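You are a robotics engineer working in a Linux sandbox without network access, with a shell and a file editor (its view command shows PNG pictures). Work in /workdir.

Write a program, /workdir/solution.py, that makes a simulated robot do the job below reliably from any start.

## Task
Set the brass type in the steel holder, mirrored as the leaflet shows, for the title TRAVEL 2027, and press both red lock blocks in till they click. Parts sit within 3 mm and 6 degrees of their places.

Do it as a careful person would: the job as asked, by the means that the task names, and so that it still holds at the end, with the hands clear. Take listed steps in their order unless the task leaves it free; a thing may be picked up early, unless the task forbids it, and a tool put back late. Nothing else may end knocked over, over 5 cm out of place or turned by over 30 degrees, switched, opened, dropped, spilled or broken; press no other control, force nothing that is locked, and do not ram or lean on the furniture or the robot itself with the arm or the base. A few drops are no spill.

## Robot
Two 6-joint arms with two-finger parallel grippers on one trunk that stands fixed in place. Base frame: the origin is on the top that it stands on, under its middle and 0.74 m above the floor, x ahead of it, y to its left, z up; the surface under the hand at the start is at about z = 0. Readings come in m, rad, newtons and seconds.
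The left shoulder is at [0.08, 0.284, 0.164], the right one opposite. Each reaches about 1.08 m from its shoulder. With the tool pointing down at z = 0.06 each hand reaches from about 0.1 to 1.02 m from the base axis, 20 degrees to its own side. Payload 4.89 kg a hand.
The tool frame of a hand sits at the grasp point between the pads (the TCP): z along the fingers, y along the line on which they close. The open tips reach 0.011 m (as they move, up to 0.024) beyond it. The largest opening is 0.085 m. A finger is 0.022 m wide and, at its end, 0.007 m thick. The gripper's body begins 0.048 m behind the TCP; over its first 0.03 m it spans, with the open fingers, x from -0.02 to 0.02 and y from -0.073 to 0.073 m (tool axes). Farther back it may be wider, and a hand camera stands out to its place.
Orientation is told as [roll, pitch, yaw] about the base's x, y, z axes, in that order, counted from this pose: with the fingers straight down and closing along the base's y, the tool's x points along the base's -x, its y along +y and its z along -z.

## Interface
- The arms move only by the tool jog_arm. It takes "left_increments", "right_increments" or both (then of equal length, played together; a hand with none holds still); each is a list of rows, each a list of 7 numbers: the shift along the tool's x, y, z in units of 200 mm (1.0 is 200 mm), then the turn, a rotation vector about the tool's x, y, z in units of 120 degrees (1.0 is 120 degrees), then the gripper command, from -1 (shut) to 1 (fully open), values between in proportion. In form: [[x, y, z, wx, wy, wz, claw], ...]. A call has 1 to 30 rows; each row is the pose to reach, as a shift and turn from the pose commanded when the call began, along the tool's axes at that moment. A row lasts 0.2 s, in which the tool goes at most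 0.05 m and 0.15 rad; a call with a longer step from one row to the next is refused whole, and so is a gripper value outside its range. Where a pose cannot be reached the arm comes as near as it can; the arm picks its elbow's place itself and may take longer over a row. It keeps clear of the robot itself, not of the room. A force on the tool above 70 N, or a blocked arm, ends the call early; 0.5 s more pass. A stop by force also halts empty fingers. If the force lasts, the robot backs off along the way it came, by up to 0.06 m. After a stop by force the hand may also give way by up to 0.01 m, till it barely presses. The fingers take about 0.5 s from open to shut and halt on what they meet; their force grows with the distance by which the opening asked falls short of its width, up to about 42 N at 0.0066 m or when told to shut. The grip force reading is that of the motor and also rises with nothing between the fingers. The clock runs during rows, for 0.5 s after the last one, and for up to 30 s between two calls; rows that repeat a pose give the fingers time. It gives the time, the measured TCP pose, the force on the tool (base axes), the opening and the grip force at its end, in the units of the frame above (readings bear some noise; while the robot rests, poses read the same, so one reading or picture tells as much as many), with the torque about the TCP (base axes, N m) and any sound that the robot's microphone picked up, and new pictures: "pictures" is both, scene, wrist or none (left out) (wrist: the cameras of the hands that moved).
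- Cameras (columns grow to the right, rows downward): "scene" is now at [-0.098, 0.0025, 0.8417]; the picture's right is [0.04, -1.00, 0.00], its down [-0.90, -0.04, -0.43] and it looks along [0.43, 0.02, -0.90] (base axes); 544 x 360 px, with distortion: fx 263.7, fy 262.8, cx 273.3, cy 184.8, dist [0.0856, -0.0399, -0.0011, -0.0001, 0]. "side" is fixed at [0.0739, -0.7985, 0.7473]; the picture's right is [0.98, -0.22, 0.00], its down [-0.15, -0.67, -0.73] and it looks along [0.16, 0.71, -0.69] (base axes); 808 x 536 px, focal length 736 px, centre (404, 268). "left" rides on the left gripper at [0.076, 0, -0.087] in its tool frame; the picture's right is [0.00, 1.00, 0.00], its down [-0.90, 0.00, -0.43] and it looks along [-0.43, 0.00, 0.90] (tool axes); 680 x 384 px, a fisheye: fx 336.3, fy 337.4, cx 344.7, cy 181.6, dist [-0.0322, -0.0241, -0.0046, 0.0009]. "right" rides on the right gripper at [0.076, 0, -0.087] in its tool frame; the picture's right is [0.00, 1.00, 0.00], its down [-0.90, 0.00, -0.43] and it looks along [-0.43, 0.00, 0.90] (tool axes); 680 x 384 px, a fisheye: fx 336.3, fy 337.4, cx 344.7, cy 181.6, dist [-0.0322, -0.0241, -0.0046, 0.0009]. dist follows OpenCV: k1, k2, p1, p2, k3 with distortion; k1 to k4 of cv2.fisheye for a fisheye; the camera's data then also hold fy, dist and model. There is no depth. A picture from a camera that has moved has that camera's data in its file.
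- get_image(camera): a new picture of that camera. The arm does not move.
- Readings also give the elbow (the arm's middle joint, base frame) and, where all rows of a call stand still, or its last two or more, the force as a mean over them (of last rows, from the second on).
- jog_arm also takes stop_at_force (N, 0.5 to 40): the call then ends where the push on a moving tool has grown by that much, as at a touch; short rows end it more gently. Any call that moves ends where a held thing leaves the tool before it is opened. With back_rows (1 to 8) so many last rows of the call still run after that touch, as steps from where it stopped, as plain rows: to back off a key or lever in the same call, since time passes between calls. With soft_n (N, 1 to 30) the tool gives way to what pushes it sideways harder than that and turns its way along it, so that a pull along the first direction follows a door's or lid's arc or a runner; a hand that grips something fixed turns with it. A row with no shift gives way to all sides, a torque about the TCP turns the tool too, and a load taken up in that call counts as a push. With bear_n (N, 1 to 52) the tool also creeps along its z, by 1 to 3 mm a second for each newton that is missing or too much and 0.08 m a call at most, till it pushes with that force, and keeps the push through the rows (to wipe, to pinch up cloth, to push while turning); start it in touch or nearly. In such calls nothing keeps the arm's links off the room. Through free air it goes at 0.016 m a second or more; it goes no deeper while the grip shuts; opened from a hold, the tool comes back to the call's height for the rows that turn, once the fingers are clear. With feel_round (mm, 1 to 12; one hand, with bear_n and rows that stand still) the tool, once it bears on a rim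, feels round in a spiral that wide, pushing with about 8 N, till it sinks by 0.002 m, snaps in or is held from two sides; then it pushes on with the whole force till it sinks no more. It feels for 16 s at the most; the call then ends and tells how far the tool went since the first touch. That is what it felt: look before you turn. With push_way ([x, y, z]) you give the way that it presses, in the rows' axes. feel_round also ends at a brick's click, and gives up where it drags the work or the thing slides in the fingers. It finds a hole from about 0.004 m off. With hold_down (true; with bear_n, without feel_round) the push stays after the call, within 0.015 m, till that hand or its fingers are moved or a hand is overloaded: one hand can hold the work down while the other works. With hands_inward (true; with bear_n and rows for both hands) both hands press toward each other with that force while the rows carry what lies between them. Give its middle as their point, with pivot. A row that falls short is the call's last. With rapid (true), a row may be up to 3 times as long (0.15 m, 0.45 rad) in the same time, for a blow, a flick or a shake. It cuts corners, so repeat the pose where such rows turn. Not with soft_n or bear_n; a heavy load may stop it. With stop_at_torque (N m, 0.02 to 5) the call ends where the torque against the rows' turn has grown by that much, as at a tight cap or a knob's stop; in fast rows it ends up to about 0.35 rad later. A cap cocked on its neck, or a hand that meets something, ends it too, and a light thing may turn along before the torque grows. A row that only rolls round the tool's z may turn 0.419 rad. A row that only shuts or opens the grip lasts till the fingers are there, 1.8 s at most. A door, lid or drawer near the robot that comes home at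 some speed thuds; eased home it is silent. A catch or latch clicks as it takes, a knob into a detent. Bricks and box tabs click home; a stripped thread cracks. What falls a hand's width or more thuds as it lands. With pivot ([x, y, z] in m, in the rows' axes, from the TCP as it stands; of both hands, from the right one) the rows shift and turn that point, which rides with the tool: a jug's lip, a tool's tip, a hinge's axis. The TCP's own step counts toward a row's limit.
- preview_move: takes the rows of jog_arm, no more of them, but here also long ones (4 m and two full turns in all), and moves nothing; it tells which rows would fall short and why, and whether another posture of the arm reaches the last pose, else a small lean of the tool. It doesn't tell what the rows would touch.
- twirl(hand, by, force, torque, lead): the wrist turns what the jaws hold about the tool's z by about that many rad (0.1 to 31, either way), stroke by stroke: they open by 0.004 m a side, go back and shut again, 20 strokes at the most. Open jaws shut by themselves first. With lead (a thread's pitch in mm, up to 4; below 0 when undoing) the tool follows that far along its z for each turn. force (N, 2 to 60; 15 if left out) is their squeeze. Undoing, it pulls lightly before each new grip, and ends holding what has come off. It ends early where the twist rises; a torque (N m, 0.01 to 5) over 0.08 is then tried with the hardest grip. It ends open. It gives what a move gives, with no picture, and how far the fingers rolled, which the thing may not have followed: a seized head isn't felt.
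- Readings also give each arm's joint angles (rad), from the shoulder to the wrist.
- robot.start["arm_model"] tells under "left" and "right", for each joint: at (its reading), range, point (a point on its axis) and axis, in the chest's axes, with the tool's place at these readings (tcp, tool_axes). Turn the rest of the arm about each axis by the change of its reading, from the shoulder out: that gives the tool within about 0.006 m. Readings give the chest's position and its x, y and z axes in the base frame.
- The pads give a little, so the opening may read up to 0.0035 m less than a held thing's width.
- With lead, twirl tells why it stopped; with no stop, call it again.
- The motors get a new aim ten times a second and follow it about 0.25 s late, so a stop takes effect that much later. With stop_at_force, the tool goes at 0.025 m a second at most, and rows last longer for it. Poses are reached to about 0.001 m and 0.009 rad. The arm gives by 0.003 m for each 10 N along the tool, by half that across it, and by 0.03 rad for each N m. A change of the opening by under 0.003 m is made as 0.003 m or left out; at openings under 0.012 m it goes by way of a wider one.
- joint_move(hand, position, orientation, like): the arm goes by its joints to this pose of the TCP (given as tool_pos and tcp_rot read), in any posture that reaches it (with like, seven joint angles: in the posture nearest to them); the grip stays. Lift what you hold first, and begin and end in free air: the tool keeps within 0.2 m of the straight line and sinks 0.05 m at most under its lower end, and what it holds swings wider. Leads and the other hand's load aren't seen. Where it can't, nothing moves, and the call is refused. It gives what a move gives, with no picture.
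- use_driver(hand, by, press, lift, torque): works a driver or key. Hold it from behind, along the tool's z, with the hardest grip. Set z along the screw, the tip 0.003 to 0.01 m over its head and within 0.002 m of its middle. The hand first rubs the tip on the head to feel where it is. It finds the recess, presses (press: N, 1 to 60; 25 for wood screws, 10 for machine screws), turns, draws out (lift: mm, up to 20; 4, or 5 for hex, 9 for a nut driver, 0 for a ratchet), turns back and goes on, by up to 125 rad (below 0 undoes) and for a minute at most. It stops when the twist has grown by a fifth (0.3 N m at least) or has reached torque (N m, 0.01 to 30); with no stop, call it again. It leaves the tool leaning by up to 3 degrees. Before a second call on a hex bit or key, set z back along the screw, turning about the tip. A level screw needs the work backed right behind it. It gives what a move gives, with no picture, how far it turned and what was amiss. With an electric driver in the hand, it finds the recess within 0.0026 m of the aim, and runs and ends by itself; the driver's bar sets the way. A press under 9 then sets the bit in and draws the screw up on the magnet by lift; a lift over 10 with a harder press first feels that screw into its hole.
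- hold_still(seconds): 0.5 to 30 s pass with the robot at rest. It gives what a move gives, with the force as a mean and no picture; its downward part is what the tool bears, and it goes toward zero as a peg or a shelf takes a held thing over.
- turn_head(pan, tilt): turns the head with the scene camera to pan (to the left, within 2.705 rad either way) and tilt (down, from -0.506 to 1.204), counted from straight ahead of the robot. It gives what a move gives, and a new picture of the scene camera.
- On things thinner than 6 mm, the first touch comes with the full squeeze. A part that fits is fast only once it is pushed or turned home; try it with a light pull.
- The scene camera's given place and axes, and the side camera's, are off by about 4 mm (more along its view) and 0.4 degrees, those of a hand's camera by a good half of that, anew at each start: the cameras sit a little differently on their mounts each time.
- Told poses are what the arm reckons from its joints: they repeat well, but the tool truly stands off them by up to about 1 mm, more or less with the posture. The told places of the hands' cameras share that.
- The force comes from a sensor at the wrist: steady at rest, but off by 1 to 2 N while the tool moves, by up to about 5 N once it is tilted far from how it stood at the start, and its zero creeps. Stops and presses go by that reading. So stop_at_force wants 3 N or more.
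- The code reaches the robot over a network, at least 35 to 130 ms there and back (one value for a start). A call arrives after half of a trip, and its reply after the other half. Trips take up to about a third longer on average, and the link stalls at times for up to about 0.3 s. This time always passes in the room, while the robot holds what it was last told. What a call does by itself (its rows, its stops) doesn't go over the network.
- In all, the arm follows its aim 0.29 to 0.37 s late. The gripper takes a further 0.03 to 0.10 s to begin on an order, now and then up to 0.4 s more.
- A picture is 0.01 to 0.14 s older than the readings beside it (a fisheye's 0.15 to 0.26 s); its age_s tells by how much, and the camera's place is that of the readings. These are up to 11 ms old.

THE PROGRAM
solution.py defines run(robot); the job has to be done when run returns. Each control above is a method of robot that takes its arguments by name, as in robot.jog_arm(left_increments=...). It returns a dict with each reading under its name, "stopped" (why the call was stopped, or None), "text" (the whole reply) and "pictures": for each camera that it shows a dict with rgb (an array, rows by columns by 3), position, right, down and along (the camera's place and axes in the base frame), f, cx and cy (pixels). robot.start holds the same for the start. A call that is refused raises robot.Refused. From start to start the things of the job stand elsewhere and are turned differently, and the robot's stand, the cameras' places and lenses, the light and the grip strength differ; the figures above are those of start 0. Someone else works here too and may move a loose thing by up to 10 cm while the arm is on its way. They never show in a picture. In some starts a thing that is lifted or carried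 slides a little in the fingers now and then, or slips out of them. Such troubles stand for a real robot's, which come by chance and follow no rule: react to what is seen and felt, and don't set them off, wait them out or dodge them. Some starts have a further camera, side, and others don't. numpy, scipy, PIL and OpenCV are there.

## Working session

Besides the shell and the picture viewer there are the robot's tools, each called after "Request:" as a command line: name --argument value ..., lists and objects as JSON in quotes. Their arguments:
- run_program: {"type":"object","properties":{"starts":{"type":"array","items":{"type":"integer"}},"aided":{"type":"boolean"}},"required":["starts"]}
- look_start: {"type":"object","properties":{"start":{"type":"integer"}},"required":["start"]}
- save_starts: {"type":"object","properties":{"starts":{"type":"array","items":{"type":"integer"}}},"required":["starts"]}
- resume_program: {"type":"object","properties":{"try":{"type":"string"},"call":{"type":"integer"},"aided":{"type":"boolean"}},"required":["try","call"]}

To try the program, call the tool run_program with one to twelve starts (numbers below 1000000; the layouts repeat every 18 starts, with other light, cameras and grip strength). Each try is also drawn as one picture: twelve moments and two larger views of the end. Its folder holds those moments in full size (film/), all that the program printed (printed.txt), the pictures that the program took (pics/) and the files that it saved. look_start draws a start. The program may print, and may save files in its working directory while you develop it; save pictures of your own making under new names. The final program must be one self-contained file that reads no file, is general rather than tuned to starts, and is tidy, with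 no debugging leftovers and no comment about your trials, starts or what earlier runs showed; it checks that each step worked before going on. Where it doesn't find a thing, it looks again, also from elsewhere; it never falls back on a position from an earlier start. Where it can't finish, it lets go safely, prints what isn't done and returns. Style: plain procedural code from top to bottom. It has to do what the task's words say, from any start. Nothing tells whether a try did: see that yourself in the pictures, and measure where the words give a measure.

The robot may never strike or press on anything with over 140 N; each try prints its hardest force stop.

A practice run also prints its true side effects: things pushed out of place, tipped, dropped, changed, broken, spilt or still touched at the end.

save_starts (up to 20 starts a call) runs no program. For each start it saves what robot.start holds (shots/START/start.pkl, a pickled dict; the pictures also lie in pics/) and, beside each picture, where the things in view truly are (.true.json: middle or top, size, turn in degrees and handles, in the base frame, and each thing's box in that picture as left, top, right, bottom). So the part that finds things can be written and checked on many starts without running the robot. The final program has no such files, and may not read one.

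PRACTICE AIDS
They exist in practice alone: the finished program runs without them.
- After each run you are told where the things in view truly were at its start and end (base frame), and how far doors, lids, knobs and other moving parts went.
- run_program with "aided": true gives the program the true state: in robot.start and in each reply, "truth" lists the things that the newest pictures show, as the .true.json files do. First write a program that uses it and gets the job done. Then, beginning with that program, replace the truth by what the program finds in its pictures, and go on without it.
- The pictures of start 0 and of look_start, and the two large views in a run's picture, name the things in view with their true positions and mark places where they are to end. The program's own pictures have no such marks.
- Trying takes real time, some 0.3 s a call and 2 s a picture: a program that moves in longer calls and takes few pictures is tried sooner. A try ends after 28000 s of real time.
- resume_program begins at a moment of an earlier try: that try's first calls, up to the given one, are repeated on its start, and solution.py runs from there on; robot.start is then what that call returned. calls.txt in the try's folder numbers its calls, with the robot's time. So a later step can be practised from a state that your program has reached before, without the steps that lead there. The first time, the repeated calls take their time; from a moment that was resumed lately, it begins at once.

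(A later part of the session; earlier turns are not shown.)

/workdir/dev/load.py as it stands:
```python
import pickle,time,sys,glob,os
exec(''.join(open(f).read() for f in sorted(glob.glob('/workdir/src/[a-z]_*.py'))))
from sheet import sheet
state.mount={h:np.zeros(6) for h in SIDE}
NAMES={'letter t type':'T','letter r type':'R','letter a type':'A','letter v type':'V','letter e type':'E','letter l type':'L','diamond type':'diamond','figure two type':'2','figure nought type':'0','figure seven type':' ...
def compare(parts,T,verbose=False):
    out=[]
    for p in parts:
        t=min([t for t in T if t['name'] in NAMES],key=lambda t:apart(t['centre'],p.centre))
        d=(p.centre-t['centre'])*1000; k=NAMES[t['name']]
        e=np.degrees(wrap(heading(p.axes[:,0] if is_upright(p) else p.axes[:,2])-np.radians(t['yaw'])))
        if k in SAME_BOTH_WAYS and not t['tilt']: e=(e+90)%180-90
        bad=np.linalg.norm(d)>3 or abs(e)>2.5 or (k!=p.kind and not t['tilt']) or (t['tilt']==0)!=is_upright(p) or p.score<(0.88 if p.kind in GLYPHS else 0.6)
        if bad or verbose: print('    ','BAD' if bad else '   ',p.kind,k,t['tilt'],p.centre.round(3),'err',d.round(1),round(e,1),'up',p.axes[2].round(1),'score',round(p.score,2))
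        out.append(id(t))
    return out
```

```bash
cd /workdir && cat src/b_vision.py
```

```text
# ---------------------------------------------------------------- hand cameras

def make_view(picture, hand, opening):
    """A hand camera's picture, with the colour channels that the fits work on."""
    rgb = picture["rgb"].astype(np.float32)
    r, g, b = cv2.split(cv2.GaussianBlur(rgb, (0, 0), 0.6) + 6)
    light, yellow = np.log(r + g + b), np.log(g / b)
    glare = np.clip((g - 220) / 25, 0, 1.3)
    brass = (yellow - np.percentile(yellow[20:220, 120:560], 30)) * (1 + glare)
    channels = {"light": light, "dark": -light, "glyph": np.sqrt(r + g),
                "red": np.clip((r - g) / (r + g), 0.2, 0.6) * 3, "paint": (r - g) / 100,
                "brass": np.clip(brass, 0.1, 0.8)}
    return SimpleNamespace(picture=picture, hand=hand, opening=opening, channels=channels, eye=None)


def camera(view, mount=None):
    """Place and axes of the camera, corrected for how it really sits on its mount."""
    mount = state.mount[view.hand] if mount is None else mount
    if view.eye is None or view.eye[0] is not mount:
        axes = np.array([view.picture[name] for name in ("right", "down", "along")]).T
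        view.eye = (mount, view.picture["position"] + axes @ mount[:3], axes @ about(mount[3:]))
    return view.eye[1:]


def fisheye_stretch(angle, k):
    t = angle * angle
    return 1 + t * (k[0] + t * (k[1] + t * (k[2] + t * k[3])))


def project(view, points):
    eye, axes = camera(view)
    lens = view.picture
    seen = (points - eye) @ axes
    radius = np.hypot(seen[..., 0], seen[..., 1]) + 1e-12
    angle = np.minimum(np.arctan2(radius, seen[..., 2]), 1.3)
    scale = angle * fisheye_stretch(angle, lens["dist"]) / radius
    return seen[..., :2] * scale[..., None] * [lens["f"], lens["fy"]] + [lens["cx"], lens["cy"]]


def on_plane(view, pixels, z, mount=None):
    """Where the rays through these pixels meet the level plane at height z."""
    eye, axes = camera(view, mount)
    lens = view.picture
    bent = (pixels - np.array([lens["cx"], lens["cy"]])) / [lens["f"], lens["fy"]]
    angle = radius = np.linalg.norm(bent, axis=-1, keepdims=True) + 1e-12
    for _ in range(6):
        angle = radius / fisheye_stretch(angle, lens["dist"])
    rays = np.concatenate([bent / radius * np.sin(angle), np.cos(angle)], -1) @ axes.T
    return eye + rays * ((z - eye[2]) / rays[..., 2])[..., None]


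def along_ray(view, point, z):
    """The point at height z that the camera sees in the same direction as this one."""
    eye = camera(view)[0]
    return eye + (point - eye) * (z - eye[2]) / (point[2] - eye[2])


def sample(view, channel, pixels):
    rows = np.float32(pixels).reshape(-1, pixels.shape[-2], 2)
    values = cv2.remap(view.channels[channel], rows, None, cv2.INTER_LINEAR,
                       borderMode=cv2.BORDER_REPLICATE)
    return values.reshape(pixels.shape[:-1])


def in_sight(view, pixels):
    """Whether pixels lie in the lens's circle and are not hidden by the fingers."""
    across, down = pixels[..., 0] - view.picture["cx"], pixels[..., 1]
    between_fingers = (abs(across) < view.opening * 1150) & (down < 330)
    return (np.hypot(across, down - 182) < 320) & (down > 2) & ((down < 222) | between_fingers)


def blobs(view, channel, level, least):
    """Pixel lists of the patches in which a channel exceeds the level."""
    mask = np.uint8(view.channels[channel] > level)
    count, labels, stats, middles = cv2.connectedComponentsWithStats(
        cv2.morphologyEx(mask, cv2.MORPH_OPEN, np.ones((3, 3))))
    return [np.argwhere(labels == i)[:, ::-1].astype(float) for i in range(1, count)
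            if stats[i, cv2.CC_STAT_AREA] >= least and in_sight(view, middles[i])]


def extents(points):
    """Width and length of the rectangle that has the same spread as these level points."""
    return np.sqrt(abs(np.linalg.eigvalsh(np.cov(points[:, :2].T))) * 12)


def views_of(views, point, slant=50 * DEG):
    """The views that show a point from fairly above, the nearest first."""
    def shows(view):
        eye = camera(view)[0]
        around = point + grid(24 * MM, 24 * MM, 12 * MM)
        return (apart(eye, point) < np.tan(slant) * (eye[2] - point[2])
                and in_sight(view, project(view, around)).all())
    return sorted(filter(shows, views), key=lambda v: np.linalg.norm(camera(v)[0] - point))


# ---------------------------------------------------------------- the holder

OUTER_EDGE, CHANNEL_EDGE, MARK_EDGE = range(3)


def holder_edges():
    """Points on the edges of the holder's top, their outward normals and the sort of edge."""
    boxes = [(0, 0, 78, 47, 14, 8, OUTER_EDGE)]
    for y in (-22, 22):
        boxes += [(0, y, 66, 13, 12, 4, CHANNEL_EDGE), (-72.5, y, 3.5, 9, 4, 6, MARK_EDGE)]
    edges = []
    for x, y, half_x, half_y, along, across, sort in boxes:
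        for sign in (-1, 1):
            edges += [(x + t, y + sign * half_y, 0, sign, sort)
                      for t in np.linspace(-1, 1, along) * max(half_x - 8, 1.4)]
            edges += [(x + sign * half_x, y + t, sign, 0, sort)
                      for t in np.linspace(-0.6, 0.6, across) * half_y]
    edges = np.array(edges, float)
    sorts = edges[:, 4]
    heights = RIM_Z + (sorts == MARK_EDGE) * 0.3 * MM
    return np.c_[edges[:, :2] * MM, heights], np.c_[edges[:, 2:4], 0 * sorts], sorts


EDGE_POINTS, EDGE_NORMALS, EDGE_SORTS = holder_edges()


def on_holder(holder, points):
    """Base coordinates of points given in the frame of a holder at (x, y, yaw)."""
    return np.array(points) @ about_z(holder[2]).T + [holder[0], holder[1], 0]


def in_holder(holder, point):
    return (point - np.array([holder[0], holder[1], 0])) @ about_z(holder[2])


def hidden_by(view, pixels, parts):
    """Which of the pixels the given parts cover."""
    mask = np.zeros(view.picture["rgb"].shape[:2], np.uint8)
    for part in parts:
        corners = (np.indices((2, 2, 2)).reshape(3, -1).T - 0.5) * (size_of(part) + 3 * MM)
        outline = cv2.convexHull(np.int32(project(view, part.centre + corners @ part.axes.T)))
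        cv2.fillConvexPoly(mask, outline, 1)
    column, row = np.int32(np.clip(pixels, 0, np.array(mask.shape[::-1]) - 1)).T
    return mask[row, column] > 0


def edge_matches(view, holder, reach, covers):
    """Search across each model edge: which should show, which were found, and at what pixel."""
    points, normals = on_holder(holder, EDGE_POINTS), EDGE_NORMALS @ about_z(holder[2]).T
    offsets = np.arange(-reach, reach, 0.1 * MM)
    pixels = project(view, points[:, None] + normals[:, None] * offsets[:, None])
    sorts = EDGE_SORTS[:, None]
    profile = np.where(sorts == MARK_EDGE, -sample(view, "paint", pixels), sample(view, "light", pixels))
    slope = np.gradient(cv2.GaussianBlur(profile, (13, 1), 2), 0.1, axis=1)
    slope = np.where(sorts == OUTER_EDGE, abs(slope), slope)
    best = slope.argmax(1)
    wall_shows = ((camera(view)[0] - points) * normals).sum(1) < -12 * MM
    expected = (in_sight(view, pixels).all(1) & ((EDGE_SORTS != CHANNEL_EDGE) | wall_shows)
                & ~hidden_by(view, pixels[:, len(offsets) // 2], covers))
    found = expected & (slope.max(1) > 0.06) & (best > 1) & (best < len(offsets) - 2)
    return expected, found, pixels[np.arange(len(points)), best]


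def fit_holder(views, holder, reaches, covers=(), calibrate=False):
    """Refine the holder's (x, y, yaw), and the camera's mount if asked; also give the count and
    the share of its edge points that fit."""
    hand, start = views[0].hand, np.array(holder)
    mount_play = np.array([3, 3, 4, 4, 4, 0.5]) * MM
    for reach in np.array(reaches) * MM:
        matches = [edge_matches(view, holder, reach, covers) for view in views]

        def misses(x):
            points, normals = on_holder(x, EDGE_POINTS), EDGE_NORMALS @ about_z(x[2]).T
            mount = x[3:] if calibrate else None
            return np.concatenate([
                ((on_plane(view, pixels[found], points[found, 2], mount) - points[found])
                 * normals[found]).sum(1) for view, (_, found, pixels) in zip(views, matches)]) / MM

        x = np.r_[holder, state.mount[hand]] if calibrate else np.array(holder)
        for _ in range(4):
            weights = 1 / np.hypot(1, misses(x) / max(0.3, reach / MM / 4))
            x = settle(lambda y: np.r_[misses(y) * weights, (y[:3] - start) * [500, 500, 30],
                                       y[3:] / mount_play[:len(y) - 3]], x, [MM] * len(x), 1)
        holder = x[:3]
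        if calibrate:
            state.mount[hand] = x[3:]
    count = (abs(misses(x)) < 0.5).sum()
    return SimpleNamespace(holder=holder, count=count,
                           share=count / max(sum(match[0].sum() for match in matches), 40))


def find_holder(views, covers=()):
    """The holder's (x, y, yaw) from its pair of red marks and its edges, or None."""
    guesses = []
    for view in views:
        marks = []
        for pixels in blobs(view, "red", 1.05, 25):
            points = on_plane(view, pixels, RIM_Z)
            short, long = extents(points)
            if 4 * MM < short < 10.5 * MM and 14 * MM < long < 22 * MM:
                marks.append(points.mean(0))
        for a, b in [(a, b) for a in marks for b in marks if abs(apart(a, b) - 44 * MM) < 4 * MM]:
            yaw = heading(a - b) - 90 * DEG
            middle = (a + b) / 2 + 72.5 * MM * about_z(yaw)[:, 0]
            guesses.append(fit_holder([view], [middle[0], middle[1], yaw], [4, 2, 1.2], covers))
    guesses = [guess for guess in guesses if guess.share > 0.45]
    return max(guesses, key=lambda guess: guess.count).holder if guesses else None


# ---------------------------------------------------------------- reading glyphs

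def glyph_picture(kind, width, height, step):
    """The glyph, bright on dark, in a picture of that size and pixel pitch."""
    fine = np.zeros((round(height / MM * 10), round(width / MM * 10)), np.float32)
    middle = np.array(fine.shape[::-1]) // 2
    cv2.fillPoly(fine, [np.int32(np.reshape(line, (-1, 2)) * [1, -1] + middle) for line in GLYPHS[kind]], 1)
    return cv2.resize(cv2.GaussianBlur(fine, (0, 0), 4), grid(width, height, step).shape[1::-1],
                      interpolation=cv2.INTER_AREA)


def standardised(values):
    values = values - values.mean()
    return values / (np.linalg.norm(values) + 1e-6)


FACE_POINTS = grid(16.2 * MM, 22.8 * MM, 0.6 * MM).reshape(-1, 3) + UP * TYPE_SIZE[2] / 2
FINE_GLYPHS = {kind: glyph_picture(kind, 16.2 * MM, 22.8 * MM, 0.6 * MM).ravel() for kind in GLYPHS}
COARSE_GLYPHS = {kind: glyph_picture(kind, 16 * MM, 23 * MM, MM) for kind in GLYPHS}


def glyph_comparison(view, part):
    """A function that gives how a type placed near this one differs from what the view shows.

    The glyph stands proud of the black face, so points that see past the face are left out."""
    sight = (part.centre + part.axes[:, 2] * TYPE_SIZE[2] / 2 - camera(view)[0]) @ part.axes
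    on_face = FACE_POINTS[:, :2] + sight[:2] / max(-sight[2], 0.04) * 1.6 * MM
    keep = (abs(on_face) < TYPE_SIZE[:2] / 2 - 0.9 * MM).all(1)
    points, wanted = FACE_POINTS[keep], standardised(FINE_GLYPHS[part.kind][keep])
    return lambda placed: wanted - standardised(
        sample(view, "glyph", project(view, placed.centre + points @ placed.axes.T)))


def fit_glyph(views, part, stiffness=5):
    """Refine an upright type's place; its score is the correlation in the two best views."""
    comparisons = [glyph_comparison(view, part) for view in views]

    def residuals(change):
        moved = nudged(part, change)
        return np.concatenate([differs(moved) for differs in comparisons] + [change[2:3] * stiffness])
    part = nudged(part, settle(residuals, np.zeros(4), [0.25 * MM, 0.25 * MM, 0.5 * MM, DEG]))
    part.score = np.mean(sorted(1 - np.sum(differs(part) ** 2) / 2 for differs in comparisons)[-2:])
    return part


def glyph_guesses(view, middle, width):
    """Rough matches of all glyphs in a square around the middle, the best first."""
    guesses = []
    square = grid(width, width, MM)
    for yaw in np.arange(0, 180, 10) * DEG:
        points = middle + square @ about_z(yaw).T
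        flat = sample(view, "glyph", project(view, points))
        lively = cv2.blur(flat * flat, (16, 23)) > 1.015 * cv2.blur(flat, (16, 23)) ** 2
        for kind, template in COARSE_GLYPHS.items():
            for turn in (0,) if kind in SAME_BOTH_WAYS else (0, 2):
                match = cv2.matchTemplate(flat, np.rot90(template, turn).copy(), cv2.TM_CCOEFF_NORMED)
                peaks = (match > 0.62) & (match == cv2.dilate(match, np.ones((9, 9)))) & lively[11:-11, 8:-7]
                for row, column in np.argwhere(peaks):
                    face = points[row + 11, column + 7:column + 9].mean(0)
                    guesses.append(new_part(kind, face - UP * TYPE_SIZE[2] / 2,
                                            about_z(yaw + turn * 90 * DEG), match[row, column]))
    return sorted(guesses, key=lambda guess: -guess.score)


def read_types(views, middle=None, width=0.3):
    """All upright types that the views show, or those around a given point."""
    found = []
    lift = UP * TYPE_SIZE[2] / 2
    for view in views:
        eye = camera(view)[0]
        around = [eye[0], eye[1], 27 * MM] if middle is None else middle
        tried = []
        for guess in glyph_guesses(view, around, width):
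            face = guess.centre + lift
            known = [along_ray(view, part.centre + lift, face[2]) for part in found if part.score > 0.9]
            if (not views_of([view], face, 43 * DEG) or any(apart(face, point) < 9 * MM for point in known)
                    or sum(apart(face, point) < 9 * MM for point in tried) >= 4):
                continue
            tried.append(face)
            guess = fit_glyph([view], guess)
            if guess.score < 0.78:
                continue
            others = [other for other in views_of(views, face) if other is not view][:2]
            starts = [along_ray(view, guess.centre + lift, z * MM) - lift for z in range(23, 64, 10)]
            fits = [fit_glyph([view] + others, new_part(guess.kind, start, guess.axes)) for start in starts]
            found += [fit for fit in fits if -8 * MM < foot_of(fit) < 48 * MM and (
                fit.score > 0.92 or fit.score > 0.8 and outline_score([view] + others, fit, 3) > 0.2)]
    return best_of(found)


def overlap(part, other):
    return np.linalg.norm((part.centre - other.centre) * [1, 1, 0.8]) < 14 * MM


def first_of(parts):
    """Of parts that claim the same place, keep the first."""
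    kept = []
    for part in parts:
        if not any(overlap(part, other) for other in kept):
            kept.append(part)
    return kept


def best_of(parts):
    return first_of(sorted(parts, key=lambda part: -part.score))


# ---------------------------------------------------------------- outlines of blocks

def prism(corners, bottom, top, channel, top_coloured=True):
    """Points on a prism's edges, with the two faces that meet there, for outline_score."""
    corners = np.array(corners, float)
    ahead = np.roll(corners, -1, 0) - corners
    walls = np.c_[ahead[:, 1], -ahead[:, 0], 0 * ahead[:, 0]]
    cap = UP if top_coloured else 0 * UP
    samples = []
    for i, corner in enumerate(corners):
        low, high, run = np.r_[corner, bottom], np.r_[corner, top], np.r_[ahead[i], 0]
        for start, edge, left, right in [(low, run, walls[i], -UP), (high, run, cap, walls[i]),
                                         (low, high - low, walls[i - 1], walls[i])]:
            count = max(1, round(np.linalg.norm(edge) / 3))
            samples += [((start + edge * (k + 0.5) / count) * MM, edge / count * MM, left, right)
                        for k in range(count)]
    return channel, np.array(samples)


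def rectangle(half_x, half_y):
    return [(half_x, -half_y), (half_x, half_y), (-half_x, half_y), (-half_x, -half_y)]


KNOB_CIRCLE = [8 * about_z(angle)[:2, 0] for angle in np.arange(0, 360, 22.5) * DEG]
SHAPES = {"brass": [prism(rectangle(9, 12.5), -11.5, 10, "brass", top_coloured=False)],
          "lock": [prism(KNOB_CIRCLE, -1, 13, "red"), prism(rectangle(11, 12.5), -13, -1, "dark")]}
# The blocks look the same after half a turn about their z, so half of the turns will do.
QUARTER_TURNS = [turn for turn in Rotation.create_group("O").as_matrix() if turn[:, 0] @ [1, 2, 4] > 0]
LEVEL_TURNS = [about_z(yaw * DEG) @ turn for yaw in range(0, 90, 15) for turn in QUARTER_TURNS]
ANY_TURNS = list(Rotation.random(400, 0).as_matrix())


def outline_score(views, part, blur):
    """How well the part's coloured outlines show in the views: 1 if all of them do."""
    offsets = np.array([0.4, 1.0])[:, None, None] * blur
    scores = []
    for channel, samples in SHAPES["lock" if part.kind == "lock" else "brass"]:
        offset, edge, left, right = (samples @ part.axes.T).transpose(1, 0, 2)
        points = part.centre + offset
        support, length = 0.0, 1e-9
        for view in views:
            sight = camera(view)[0] - points
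            side = 1.0 * ((sight * left).sum(1) > 0) - ((sight * right).sum(1) > 0)
            rim = side != 0
            if not rim.any():
                continue
            pixels, ahead = project(view, np.array([points[rim], points[rim] + edge[rim]]))
            step = np.linalg.norm(ahead - pixels, axis=1) + 1e-9
            inward = (ahead - pixels)[:, ::-1] * [1, -1] * (side[rim] / step)[:, None]
            inner, outer = pixels + offsets * inward, pixels - offsets * inward
            contrast = (sample(view, channel, inner) - sample(view, channel, outer)).mean(0)
            weight = step * in_sight(view, pixels)
            if channel == "dark":
                weight *= sample(view, "red", pixels) < 1.2
            support += weight @ np.tanh(contrast / 0.4)
            length += weight.sum()
        scores.append(support / max(length, 40))
    return np.mean(scores)


def fit_outline(views, part, blurs, stiffness=20, tipping=False):
    """Refine a part's place and turn about the vertical by its outlines; if asked, its tilt too."""
    steps = [0.4 * MM, 0.4 * MM, 0.6 * MM] + [2 * DEG] * (3 if tipping else 1)
    for blur in blurs:
        simplex = np.vstack([np.zeros(len(steps)), np.diag(steps) * blur])
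        options = {"initial_simplex": simplex, "xatol": 1e-3, "fatol": 2e-3, "maxfev": 35 * len(steps)}
        best = minimize(lambda x: (x[2] * stiffness) ** 2 - outline_score(views, nudged(part, x), blur),
                        simplex[0], method="Nelder-Mead", options=options)
        part = nudged(part, best.x)
    part.score = outline_score(views, part, blurs[-1])
    return part


def best_outlines(views, parts, blur, count):
    return sorted(parts, key=lambda part: -outline_score(views, part, blur))[:count]


def patterned_side(views, part):
    """The direction of the one side of a type that is not plain, which is its face; or None."""
    sides = []
    for axis, normal in [(axis, sign * part.axes[:, axis]) for axis in range(3) for sign in (-1, 1)]:
        middle = part.centre + normal * TYPE_SIZE[axis] / 2
        points = middle + grid(14 * MM, 14 * MM, MM) @ np.roll(part.axes, 2 - axis, 1).T
        spreads = [np.ptp(np.percentile(sample(view, "light", project(view, points)), [15, 85]))
                   for view in views if np.cos(78 * DEG) * np.linalg.norm(camera(view)[0] - middle)
                   < (camera(view)[0] - middle) @ normal]
        sides.append((np.mean(spreads or [0]), normal))
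    (second, _), (first, normal) = sorted(sides, key=lambda side: side[0])[-2:]
    return normal if first > max(0.5, 1.5 * second) else None


def fit_block(views, kind, middle):
    """The pose of a block whose coloured body is near this middle, however it has come to rest."""
    offset = 6 * MM * (kind == "lock")
    guesses = [new_part(kind, middle - offset * axes[:, 2], axes) for axes in LEVEL_TURNS + ANY_TURNS]
    fits = [fit_outline(views, guess, (6, 3), tipping=True) for guess in best_outlines(views, guesses, 6, 5)]
    best = best_outlines(views, fits, 3, 1)[0]
    twins = [new_part(kind, best.centre, best.axes @ turn) for turn in QUARTER_TURNS]
    face = patterned_side(views, best) if kind == "brass" else None
    if face is not None:
        fits, twins = [], [twin for twin in twins if twin.axes[:, 2] @ face > 0.9]
    fits += [fit_outline(views, twin, (3,), tipping=True) for twin in best_outlines(views, twins, 3, 6)]
    fits = [fit_outline(views, fit, (1.5,), tipping=True) for fit in best_outlines(views, fits, 2, 3)]
    best = max(fits, key=lambda fit: fit.score)
    level = fit_outline(views, levelled(best), (3, 1.5))
    return level if level.score > best.score - 0.04 else best


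def on_red_mark(view, pixels, holder):
    x, y, _ = in_holder(holder, on_plane(view, pixels, RIM_Z)).T
    return (abs(x + 72.5 * MM) < 6 * MM) & (abs(abs(y) - 22 * MM) < 11.5 * MM)


def depth_of(point, views, channel):
    """The point on the first view's ray at which the other views see most of that colour."""
    def colour(place):
        around = place + grid(15 * MM, 15 * MM, 3 * MM)
        return sum(sample(view, channel, project(view, around)).mean() for view in views[1:])
    heights = sorted(np.arange(10, 58, 2) * MM, key=lambda z: abs(z - 20 * MM))
    return max((along_ray(views[0], point, z) for z in heights), key=colour)


def find_blocks(views, known, holder, middle=None):
    """Lock blocks and unread types besides the known parts, in all of the views or near a middle."""
    found = []
    for kind, channel, level, least in (("lock", "red", 1.3, 60), ("brass", "brass", 0.55, 130)):
        patches = [(view, pixels[~hidden_by(view, pixels, known) & ~on_red_mark(view, pixels, holder)])
                   for view in views for pixels in blobs(view, channel, level, least)]
        tried = []
        for view, pixels in sorted(patches, key=lambda patch: -len(patch[1])):
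            pixels = pixels[~hidden_by(view, pixels, found)] if len(pixels) else pixels
            if len(pixels) < least:
                continue
            points = on_plane(view, pixels, 20 * MM)
            short, long = extents(points)
            if short < (4 * MM if kind == "lock" else 10 * MM) or long > 90 * MM:
                continue
            count = 1 if long < 42 * MM else 2
            for point in kmeans(points, count, seed=0)[0]:
                if (not views_of([view], point) or any(apart(point, other) < 9 * MM for other in tried)
                        or middle is not None and apart(point, middle) > 50 * MM):
                    continue
                tried.append(point)
                near = [view] + [other for other in views_of(views, point) if other is not view][:3]
                fit = fit_block(near, kind, depth_of(point, near, channel))
                # Red print on the leaflet is told from a block by its height and its poor fit.
                highest, enough = (48 * MM, 0.3) if fit.centre[0] < LEAFLET_X else (8 * MM, 0.45)
                if fit.score > enough and -12 * MM < foot_of(fit) < highest:
                    found.append(fit)
    return [part for part in best_of(found) if not any(overlap(part, other) for other in known)]
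```

```bash
cd /workdir && ls; ls runs | tail -30; cat dev/t32.py; python3 dev/t32.py 2>&1 | tail -60; cat dev/x2.py; cat dev/x3.py
```

```text
dev
pics
runs
shots
solution.py
src
start0
summ.py
014_start32
014_start33
014_start34
014_start35
015_start1
015_start11
015_start13
015_start17
015_start2
015_start3
015_start4
015_start7
015_start8
015_start9
016_start9
017_start9
018_start10
019_start10
020_start10
020_start11
020_start12
020_start13
020_start17
020_start3
020_start6
020_start7
020_start8
020_start9
021_start0
022_start0
from load import *
import json
for s in range(18):
    T={}
    for f in glob.glob(f'../shots/{s}/**/*.true.json',recursive=True):
        d=json.load(open(f)); d=d['things'] if isinstance(d,dict) else d
        for t in d: T[t['name'],tuple(t.get('centre',[0]))]=t
    L=[t for (n,c),t in T.items() if 'leaflet' in n][0]
    if s==0: print(L, set(n for n,c in T))
    c=np.array(L['centre']); a=np.radians(L['yaw']); sz=L['size']
    ends=[c[:2]+about_z(a)[:2,:2]@[sx*sz[0]/2,-sz[1]/2] for sx in (-1,1)]
    out=[]
    for (n,cc),t in T.items():
        if n in NAMES:
            v=np.array([cc[0]-.06,abs(cc[1])-.42]); r=np.hypot(*v)
            if r<.17: out.append(f"{NAMES[n]}{'+' if cc[1]>0 else '-'} r{r*1000:.0f} a{-np.degrees(heading(v)):.0f} z{cc[2]*1000:.0f}")
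    print(s,c[:2],L['yaw'],np.round(ends,3).tolist(),out)
Traceback (most recent call last):
  File "/workdir/dev/t32.py", line 8, in <module>
    L=[t for (n,c),t in T.items() if 'leaflet' in n][0]
      ~~~~~~~~~~~~~~~~~~~~~~~~~~~~~~~~~~~~~~~~~~~~~~^^^
IndexError: list index out of range

def run(robot):
    begin(robot); state.hand='left'; park(); state.hand='right'; unpark()
    state.opening['right']=0.034; jog([aim()])
    def code(p,yaw,lean,shift=0):
        g=grasp_pose(new_part('T',[*p,.0115],about_z(yaw)),yaw,lean,shift)
        return '.' if not can_reach(g) else '#' if hand_room(g)>0.02 else '+' if hand_room(g)>0 else '!'
    print('spots; yaw -180..150 step 30 lean 0 | yaw -85..55 step 20: lean 50 | +180 lean -30')
    for y in (-.22,-.19,-.145,-.12,.12,.145,.19):
        for x in (0.04,0.07,0.1):
            print(x,y,''.join(code((x,y),d*DEG,0) for d in range(-180,151,30)),''.join(code((x,y),d*DEG,50*DEG) for d in range(-85,56,20)),''.join(code((x,y),(d+180)*DEG,-30*DEG) for d in range(-85,56,20)))
    print('own arm; d offsets -30..30 step 10; (lean,shift) (36,0) (44,0) (36,8) (44,8) (52,8)')
    for r in (0.1,0.105,0.115):
        for a in (-5,15,35,55):
            p=arm_base('right')[:2]+r*about_z(a*DEG)[:2,0]
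            print('%.3f %3d'%(r,a),' '.join(''.join(code(p,(a+d)*DEG,lean*DEG,sh*MM) for d in range(-30,31,10)) for lean,sh in ((36,0),(44,0),(36,8),(44,8),(52,8))))

def run(robot):
    begin(robot); state.hand='left'; park(); state.hand='right'; unpark()
    state.opening['right']=0.03; jog([aim()])
    def pv(path): return robot.preview_move(**increments(path))['text']
    def trial(start,way,n=15,st=.004):
        try: move(route(start))
        except Hitch as h: print('start failed',h); return
        s=aim(); way=np.array(way,float)
        ok=''.join('#' if 'every row' in pv([shifted(s,way*st*k)]) else '.' for k in range(1,n))
        t=pv([shifted(s,way*st*k) for k in range(1,n)])
        print('preview single',ok,'| chain:',t[:260].replace('\n',' '))
        try: jog([shifted(s,way*st*k) for k in range(1,n)]+[shifted(s,way*st*(n-1))]*2)
        except Hitch as h: print('   ',h)
        print('    went',((reading('tool_pos')-s[:3])*1000).round(1),((reading('tool_pos')-s[:3])@way/st).round(1))
        state.aim['right']=measured_pose(); move([s])
    out=about_z(30*DEG)[:,0]
    trial(tool_pose(arm_base('right')+out*.135+UP*.11,30*DEG,36*DEG),-out)
    trial(tool_pose(arm_base('right')+out*.12+UP*.09,30*DEG,44*DEG),-out,10)
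    trial(tool_pose(arm_base('right')+about_z(60*DEG)[:,0]*.27+UP*.1,0.),-about_z(60*DEG)[:,0])
    g=tool_pose([.157,.359,.115],155*DEG,-24*DEG)
    trial(shifted(g,[0.01,-.02,.0]),-UP,11)
    trial(tool_pose([.18,.3,.1],90*DEG),[-1,0,0])
    trial(tool_pose([.18,.3,.1],0*DEG),[-.6,.8,0])
```

Request:
look_start --start 3

```text
clock: 0.0
left_tool_pos: [0.3428, 0.7408, 0.3032]
left_tcp_rot: [0.002, 0.0, 0.0]
left_wrist_force: [0.0, 0.0, 0.0]
left_wrist_torque: [0.0, 0.0, 0.0]
left_width: 0.0853
left_grip_force: 0.1
left_joint angles: [-1.166, -0.201, 0.0, 1.862, 1.662, 1.571, -1.166]
left_elbow: [0.0331, 0.3401, 0.581]
right_tool_pos: [0.3882, 0.0193, 0.355]
right_tcp_rot: [0.002, 0.0, 0.0]
right_wrist_force: [0.0, 0.0, 0.0]
right_wrist_torque: [0.0, 0.0, 0.0]
right_width: 0.0853
right_grip_force: 0.1
right_joint angles: [0.682, 0.093, 0.0, 1.452, 1.546, 1.571, 0.682]
right_elbow: [0.086, -0.3898, 0.5872]
chest position: [0.0002, -0.0001, 0.1639]
chest axes: [[1.0, 0.0004, 0.0], [-0.0004, 1.0, 0.0], [0.0, 0.0, 1.0]]
pictures: runs/023_start3/pics/000_scene.png, runs/023_start3/pics/000_right.png, runs/023_start3/pics/000_left.png, runs/023_start3/pics/000_side.png
```

View /workdir/runs/023_start3/pics/000_scene.png

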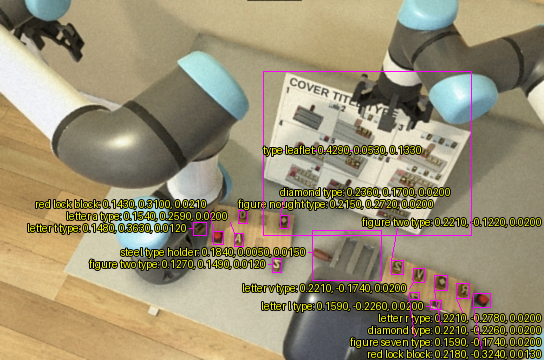

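```bash
cd /workdir/dev && python3 t32.py 2>&1 | tail -22
```

```text
{'name': 'type leaflet', 'centre': [0.435, -0.018, 0.133], 'size': [0.42, 0.193, 0.265], 'yaw': -102.0, 'tilt': 0, 'foot_top_z': [0.0, 0.265], 'box': [4, -136, 238, 101]} {'letter t type', 'red lock block', 'figure seven type', 'letter l type', 'steel type holder', 'letter e type', 'diamond type', 'type leaflet', 'figure two type', 'letter a type', 'letter r type', 'letter v type', 'figure nought type'}
0 [ 0.435 -0.018] -102.0 [[0.384, 0.207], [0.297, -0.203]] ['lock- r141 a41 z21']
1 [ 0.439 -0.068] -89.0 [[0.339, 0.14], [0.346, -0.28]] ['R- r166 a15 z20', 'L- r137 a44 z20', 'lock- r168 a-3 z13']
2 [0.436 0.004] -89.0 [[0.336, 0.212], [0.343, -0.208]] ['R- r163 a34 z12', 'diamond- r117 a50 z12', '2+ r141 a24 z12']
3 [0.429 0.053] -92.0 [[0.34, 0.266], [0.325, -0.154]] ['T+ r105 a33 z12', 'E+ r158 a19 z12', 'lock+ r138 a53 z21']
4 [0.426 0.01 ] -100.0 [[0.367, 0.234], [0.294, -0.18]] ['E+ r114 a32 z12', '2+ r164 a68 z12', 'lock- r168 a37 z13']
5 [0.433 0.095] -95.0 [[0.355, 0.313], [0.319, -0.106]] ['E+ r121 a30 z12', 'L- r136 a63 z12', '2- r140 a41 z12', 'lock+ r142 a46 z21']
6 [0.434 0.087] -73.0 [[0.28, 0.26], [0.403, -0.142]] ['A+ r144 a46 z20', 'E+ r169 a18 z20', 'L- r165 a65 z12', '2+ r112 a6 z12']
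7 [0.432 0.02 ] -100.0 [[0.373, 0.244], [0.3, -0.17]] ['R- r149 a40 z12', '0+ r167 a21 z12', 'lock+ r104 a32 z13']
8 [0.42  0.055] -107.0 [[0.389, 0.284], [0.266, -0.118]] ['R- r149 a38 z12', '0+ r125 a23 z12', 'lock- r120 a56 z13']
9 [ 0.438 -0.011] -93.0 [[0.353, 0.204], [0.331, -0.216]] ['R- r114 a52 z12', 'E+ r105 a30 z12', 'lock+ r142 a46 z21']
10 [ 0.422 -0.126] -97.0 [[0.352, 0.094], [0.301, -0.323]] ['R- r109 a-3 z12', 'V- r142 a65 z12', 'L- r137 a44 z20']
11 [0.441 0.009] -72.0 [[0.284, 0.179], [0.414, -0.221]] ['E+ r108 a25 z9', 'L- r128 a50 z12', 'lock+ r155 a20 z13']
12 [0.426 0.027] -91.0 [[0.333, 0.239], [0.326, -0.181]] ['L- r160 a75 z9', '2+ r143 a27 z12', '7- r149 a38 z12', 'lock+ r142 a46 z21', 'lock- r119 a57 z13']
Traceback (most recent call last):
  File "/workdir/dev/t32.py", line 8, in <module>
    L=[t for (n,c),t in T.items() if 'leaflet' in n][0]
      ~~~~~~~~~~~~~~~~~~~~~~~~~~~~~~~~~~~~~~~~~~~~~~^^^
IndexError: list index out of range
```

```bash
cd /workdir && cat runs/021_start0/printed.txt | head -120; echo ------; cat runs/022_start0/printed.txt | head -60
```

```text
preview single ####.......... | chain: right hand would fall short: row 6, 7, 8, 9, 10, 11, 12, 13, 14 (row 6: the arm would meet the robot's body; short by 0.007 m and 0.0 rad; no clear posture reaches the last pose from here)
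    went [-15.1  -8.6  -0.1] 4.3
preview single #........ | chain: right hand would fall short: row 2, 3, 4, 5, 6, 7, 8, 9 (row 2: the arm would meet the robot's body; short by 0.005 m and 0.0 rad; no clear posture reaches the last pose from here)
    went [-2.2 -0.8 -0.2] 0.6
preview single ############## | chain: every row is in reach
    went [-26.7 -46.4  -0.1] 13.4
preview single ########## | chain: every row is in reach
    went [ -0.4  -0.2 -40.3] 10.1
preview single ############## | chain: every row is in reach
    went [-56.1  -0.4   0. ] 14.0
preview single ############.. | chain: right hand would fall short: row 13, 14 (row 13: the arm would meet the other arm; short by 0.006 m and 0.0 rad; no clear posture reaches the last pose from here; it does with the tool turned by [0.0, 0.262, 0.0] rad about the base axes)
    went [-27.7  37.2  -0.2] 11.6
------
spots; yaw -180..150 step 30 lean 0 | yaw -85..55 step 20: lean 50 | +180 lean -30
0.04 -0.22 ............ .....### .....##.
0.07 -0.22 ............ .....### .....#.#
0.1 -0.22 ............ ....+### ....##.#
0.04 -0.19 ............ .....### .....##.
0.07 -0.19 ............ ....#### ....###.
0.1 -0.19 ............ ....+### ....####
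0.04 -0.145 ##.+######## ....#### ....####
0.07 -0.145 ##.+######## ...##### ...####.
0.1 -0.145 ############ ...#+### ...####.
0.04 -0.12 +#+!+#+##### ...##++. ...##++#
0.07 -0.12 +#.!+#+##### ...###++ ...##++.
0.1 -0.12 ##.#+####### ...#+##+ ...###+.
0.04 0.12 ............ ..+++##+ ..+++###
0.07 0.12 +#####+#+!## .+++#### +#++####
0.1 0.12 ########+### #++#+### ##+#####
0.04 0.145 ............ .######+ !#######
0.07 0.145 #########+## ######## +#######
0.1 0.145 ############ ####+### ########
0.04 0.19 ############ #######. .#######
0.07 0.19 ############ #######+ ########
0.1 0.19 ############ ####+### ########
own arm; d offsets -30..30 step 10; (lean,shift) (36,0) (44,0) (36,8) (44,8) (52,8)
0.100  -5 ....... ....... ....... ....... .......
0.100  15 ....... ....... ....... ....... ....!..
0.100  35 ....... ....... ....... ....... .!.....
0.100  55 ....... ....... ....... ....... .......
0.105  -5 ....... ....... ....... ....... .......
0.105  15 ....... ....... ....#.. ....+#. ...!!!.
0.105  35 ....... ....... ..#.... .++.... !!!+...
0.105  55 ....... ....... ....... ....... .......
0.115  -5 ....... ....... ....##. ..###+. .###!!!
0.115  15 ...#### ...!+## .###### .#+!!+# .+!!!!+
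0.115  35 ..#.... .++#... .#####. !!+###. !!!!##.
0.115  55 ....... ....... .#####. .#####. .#####.
```

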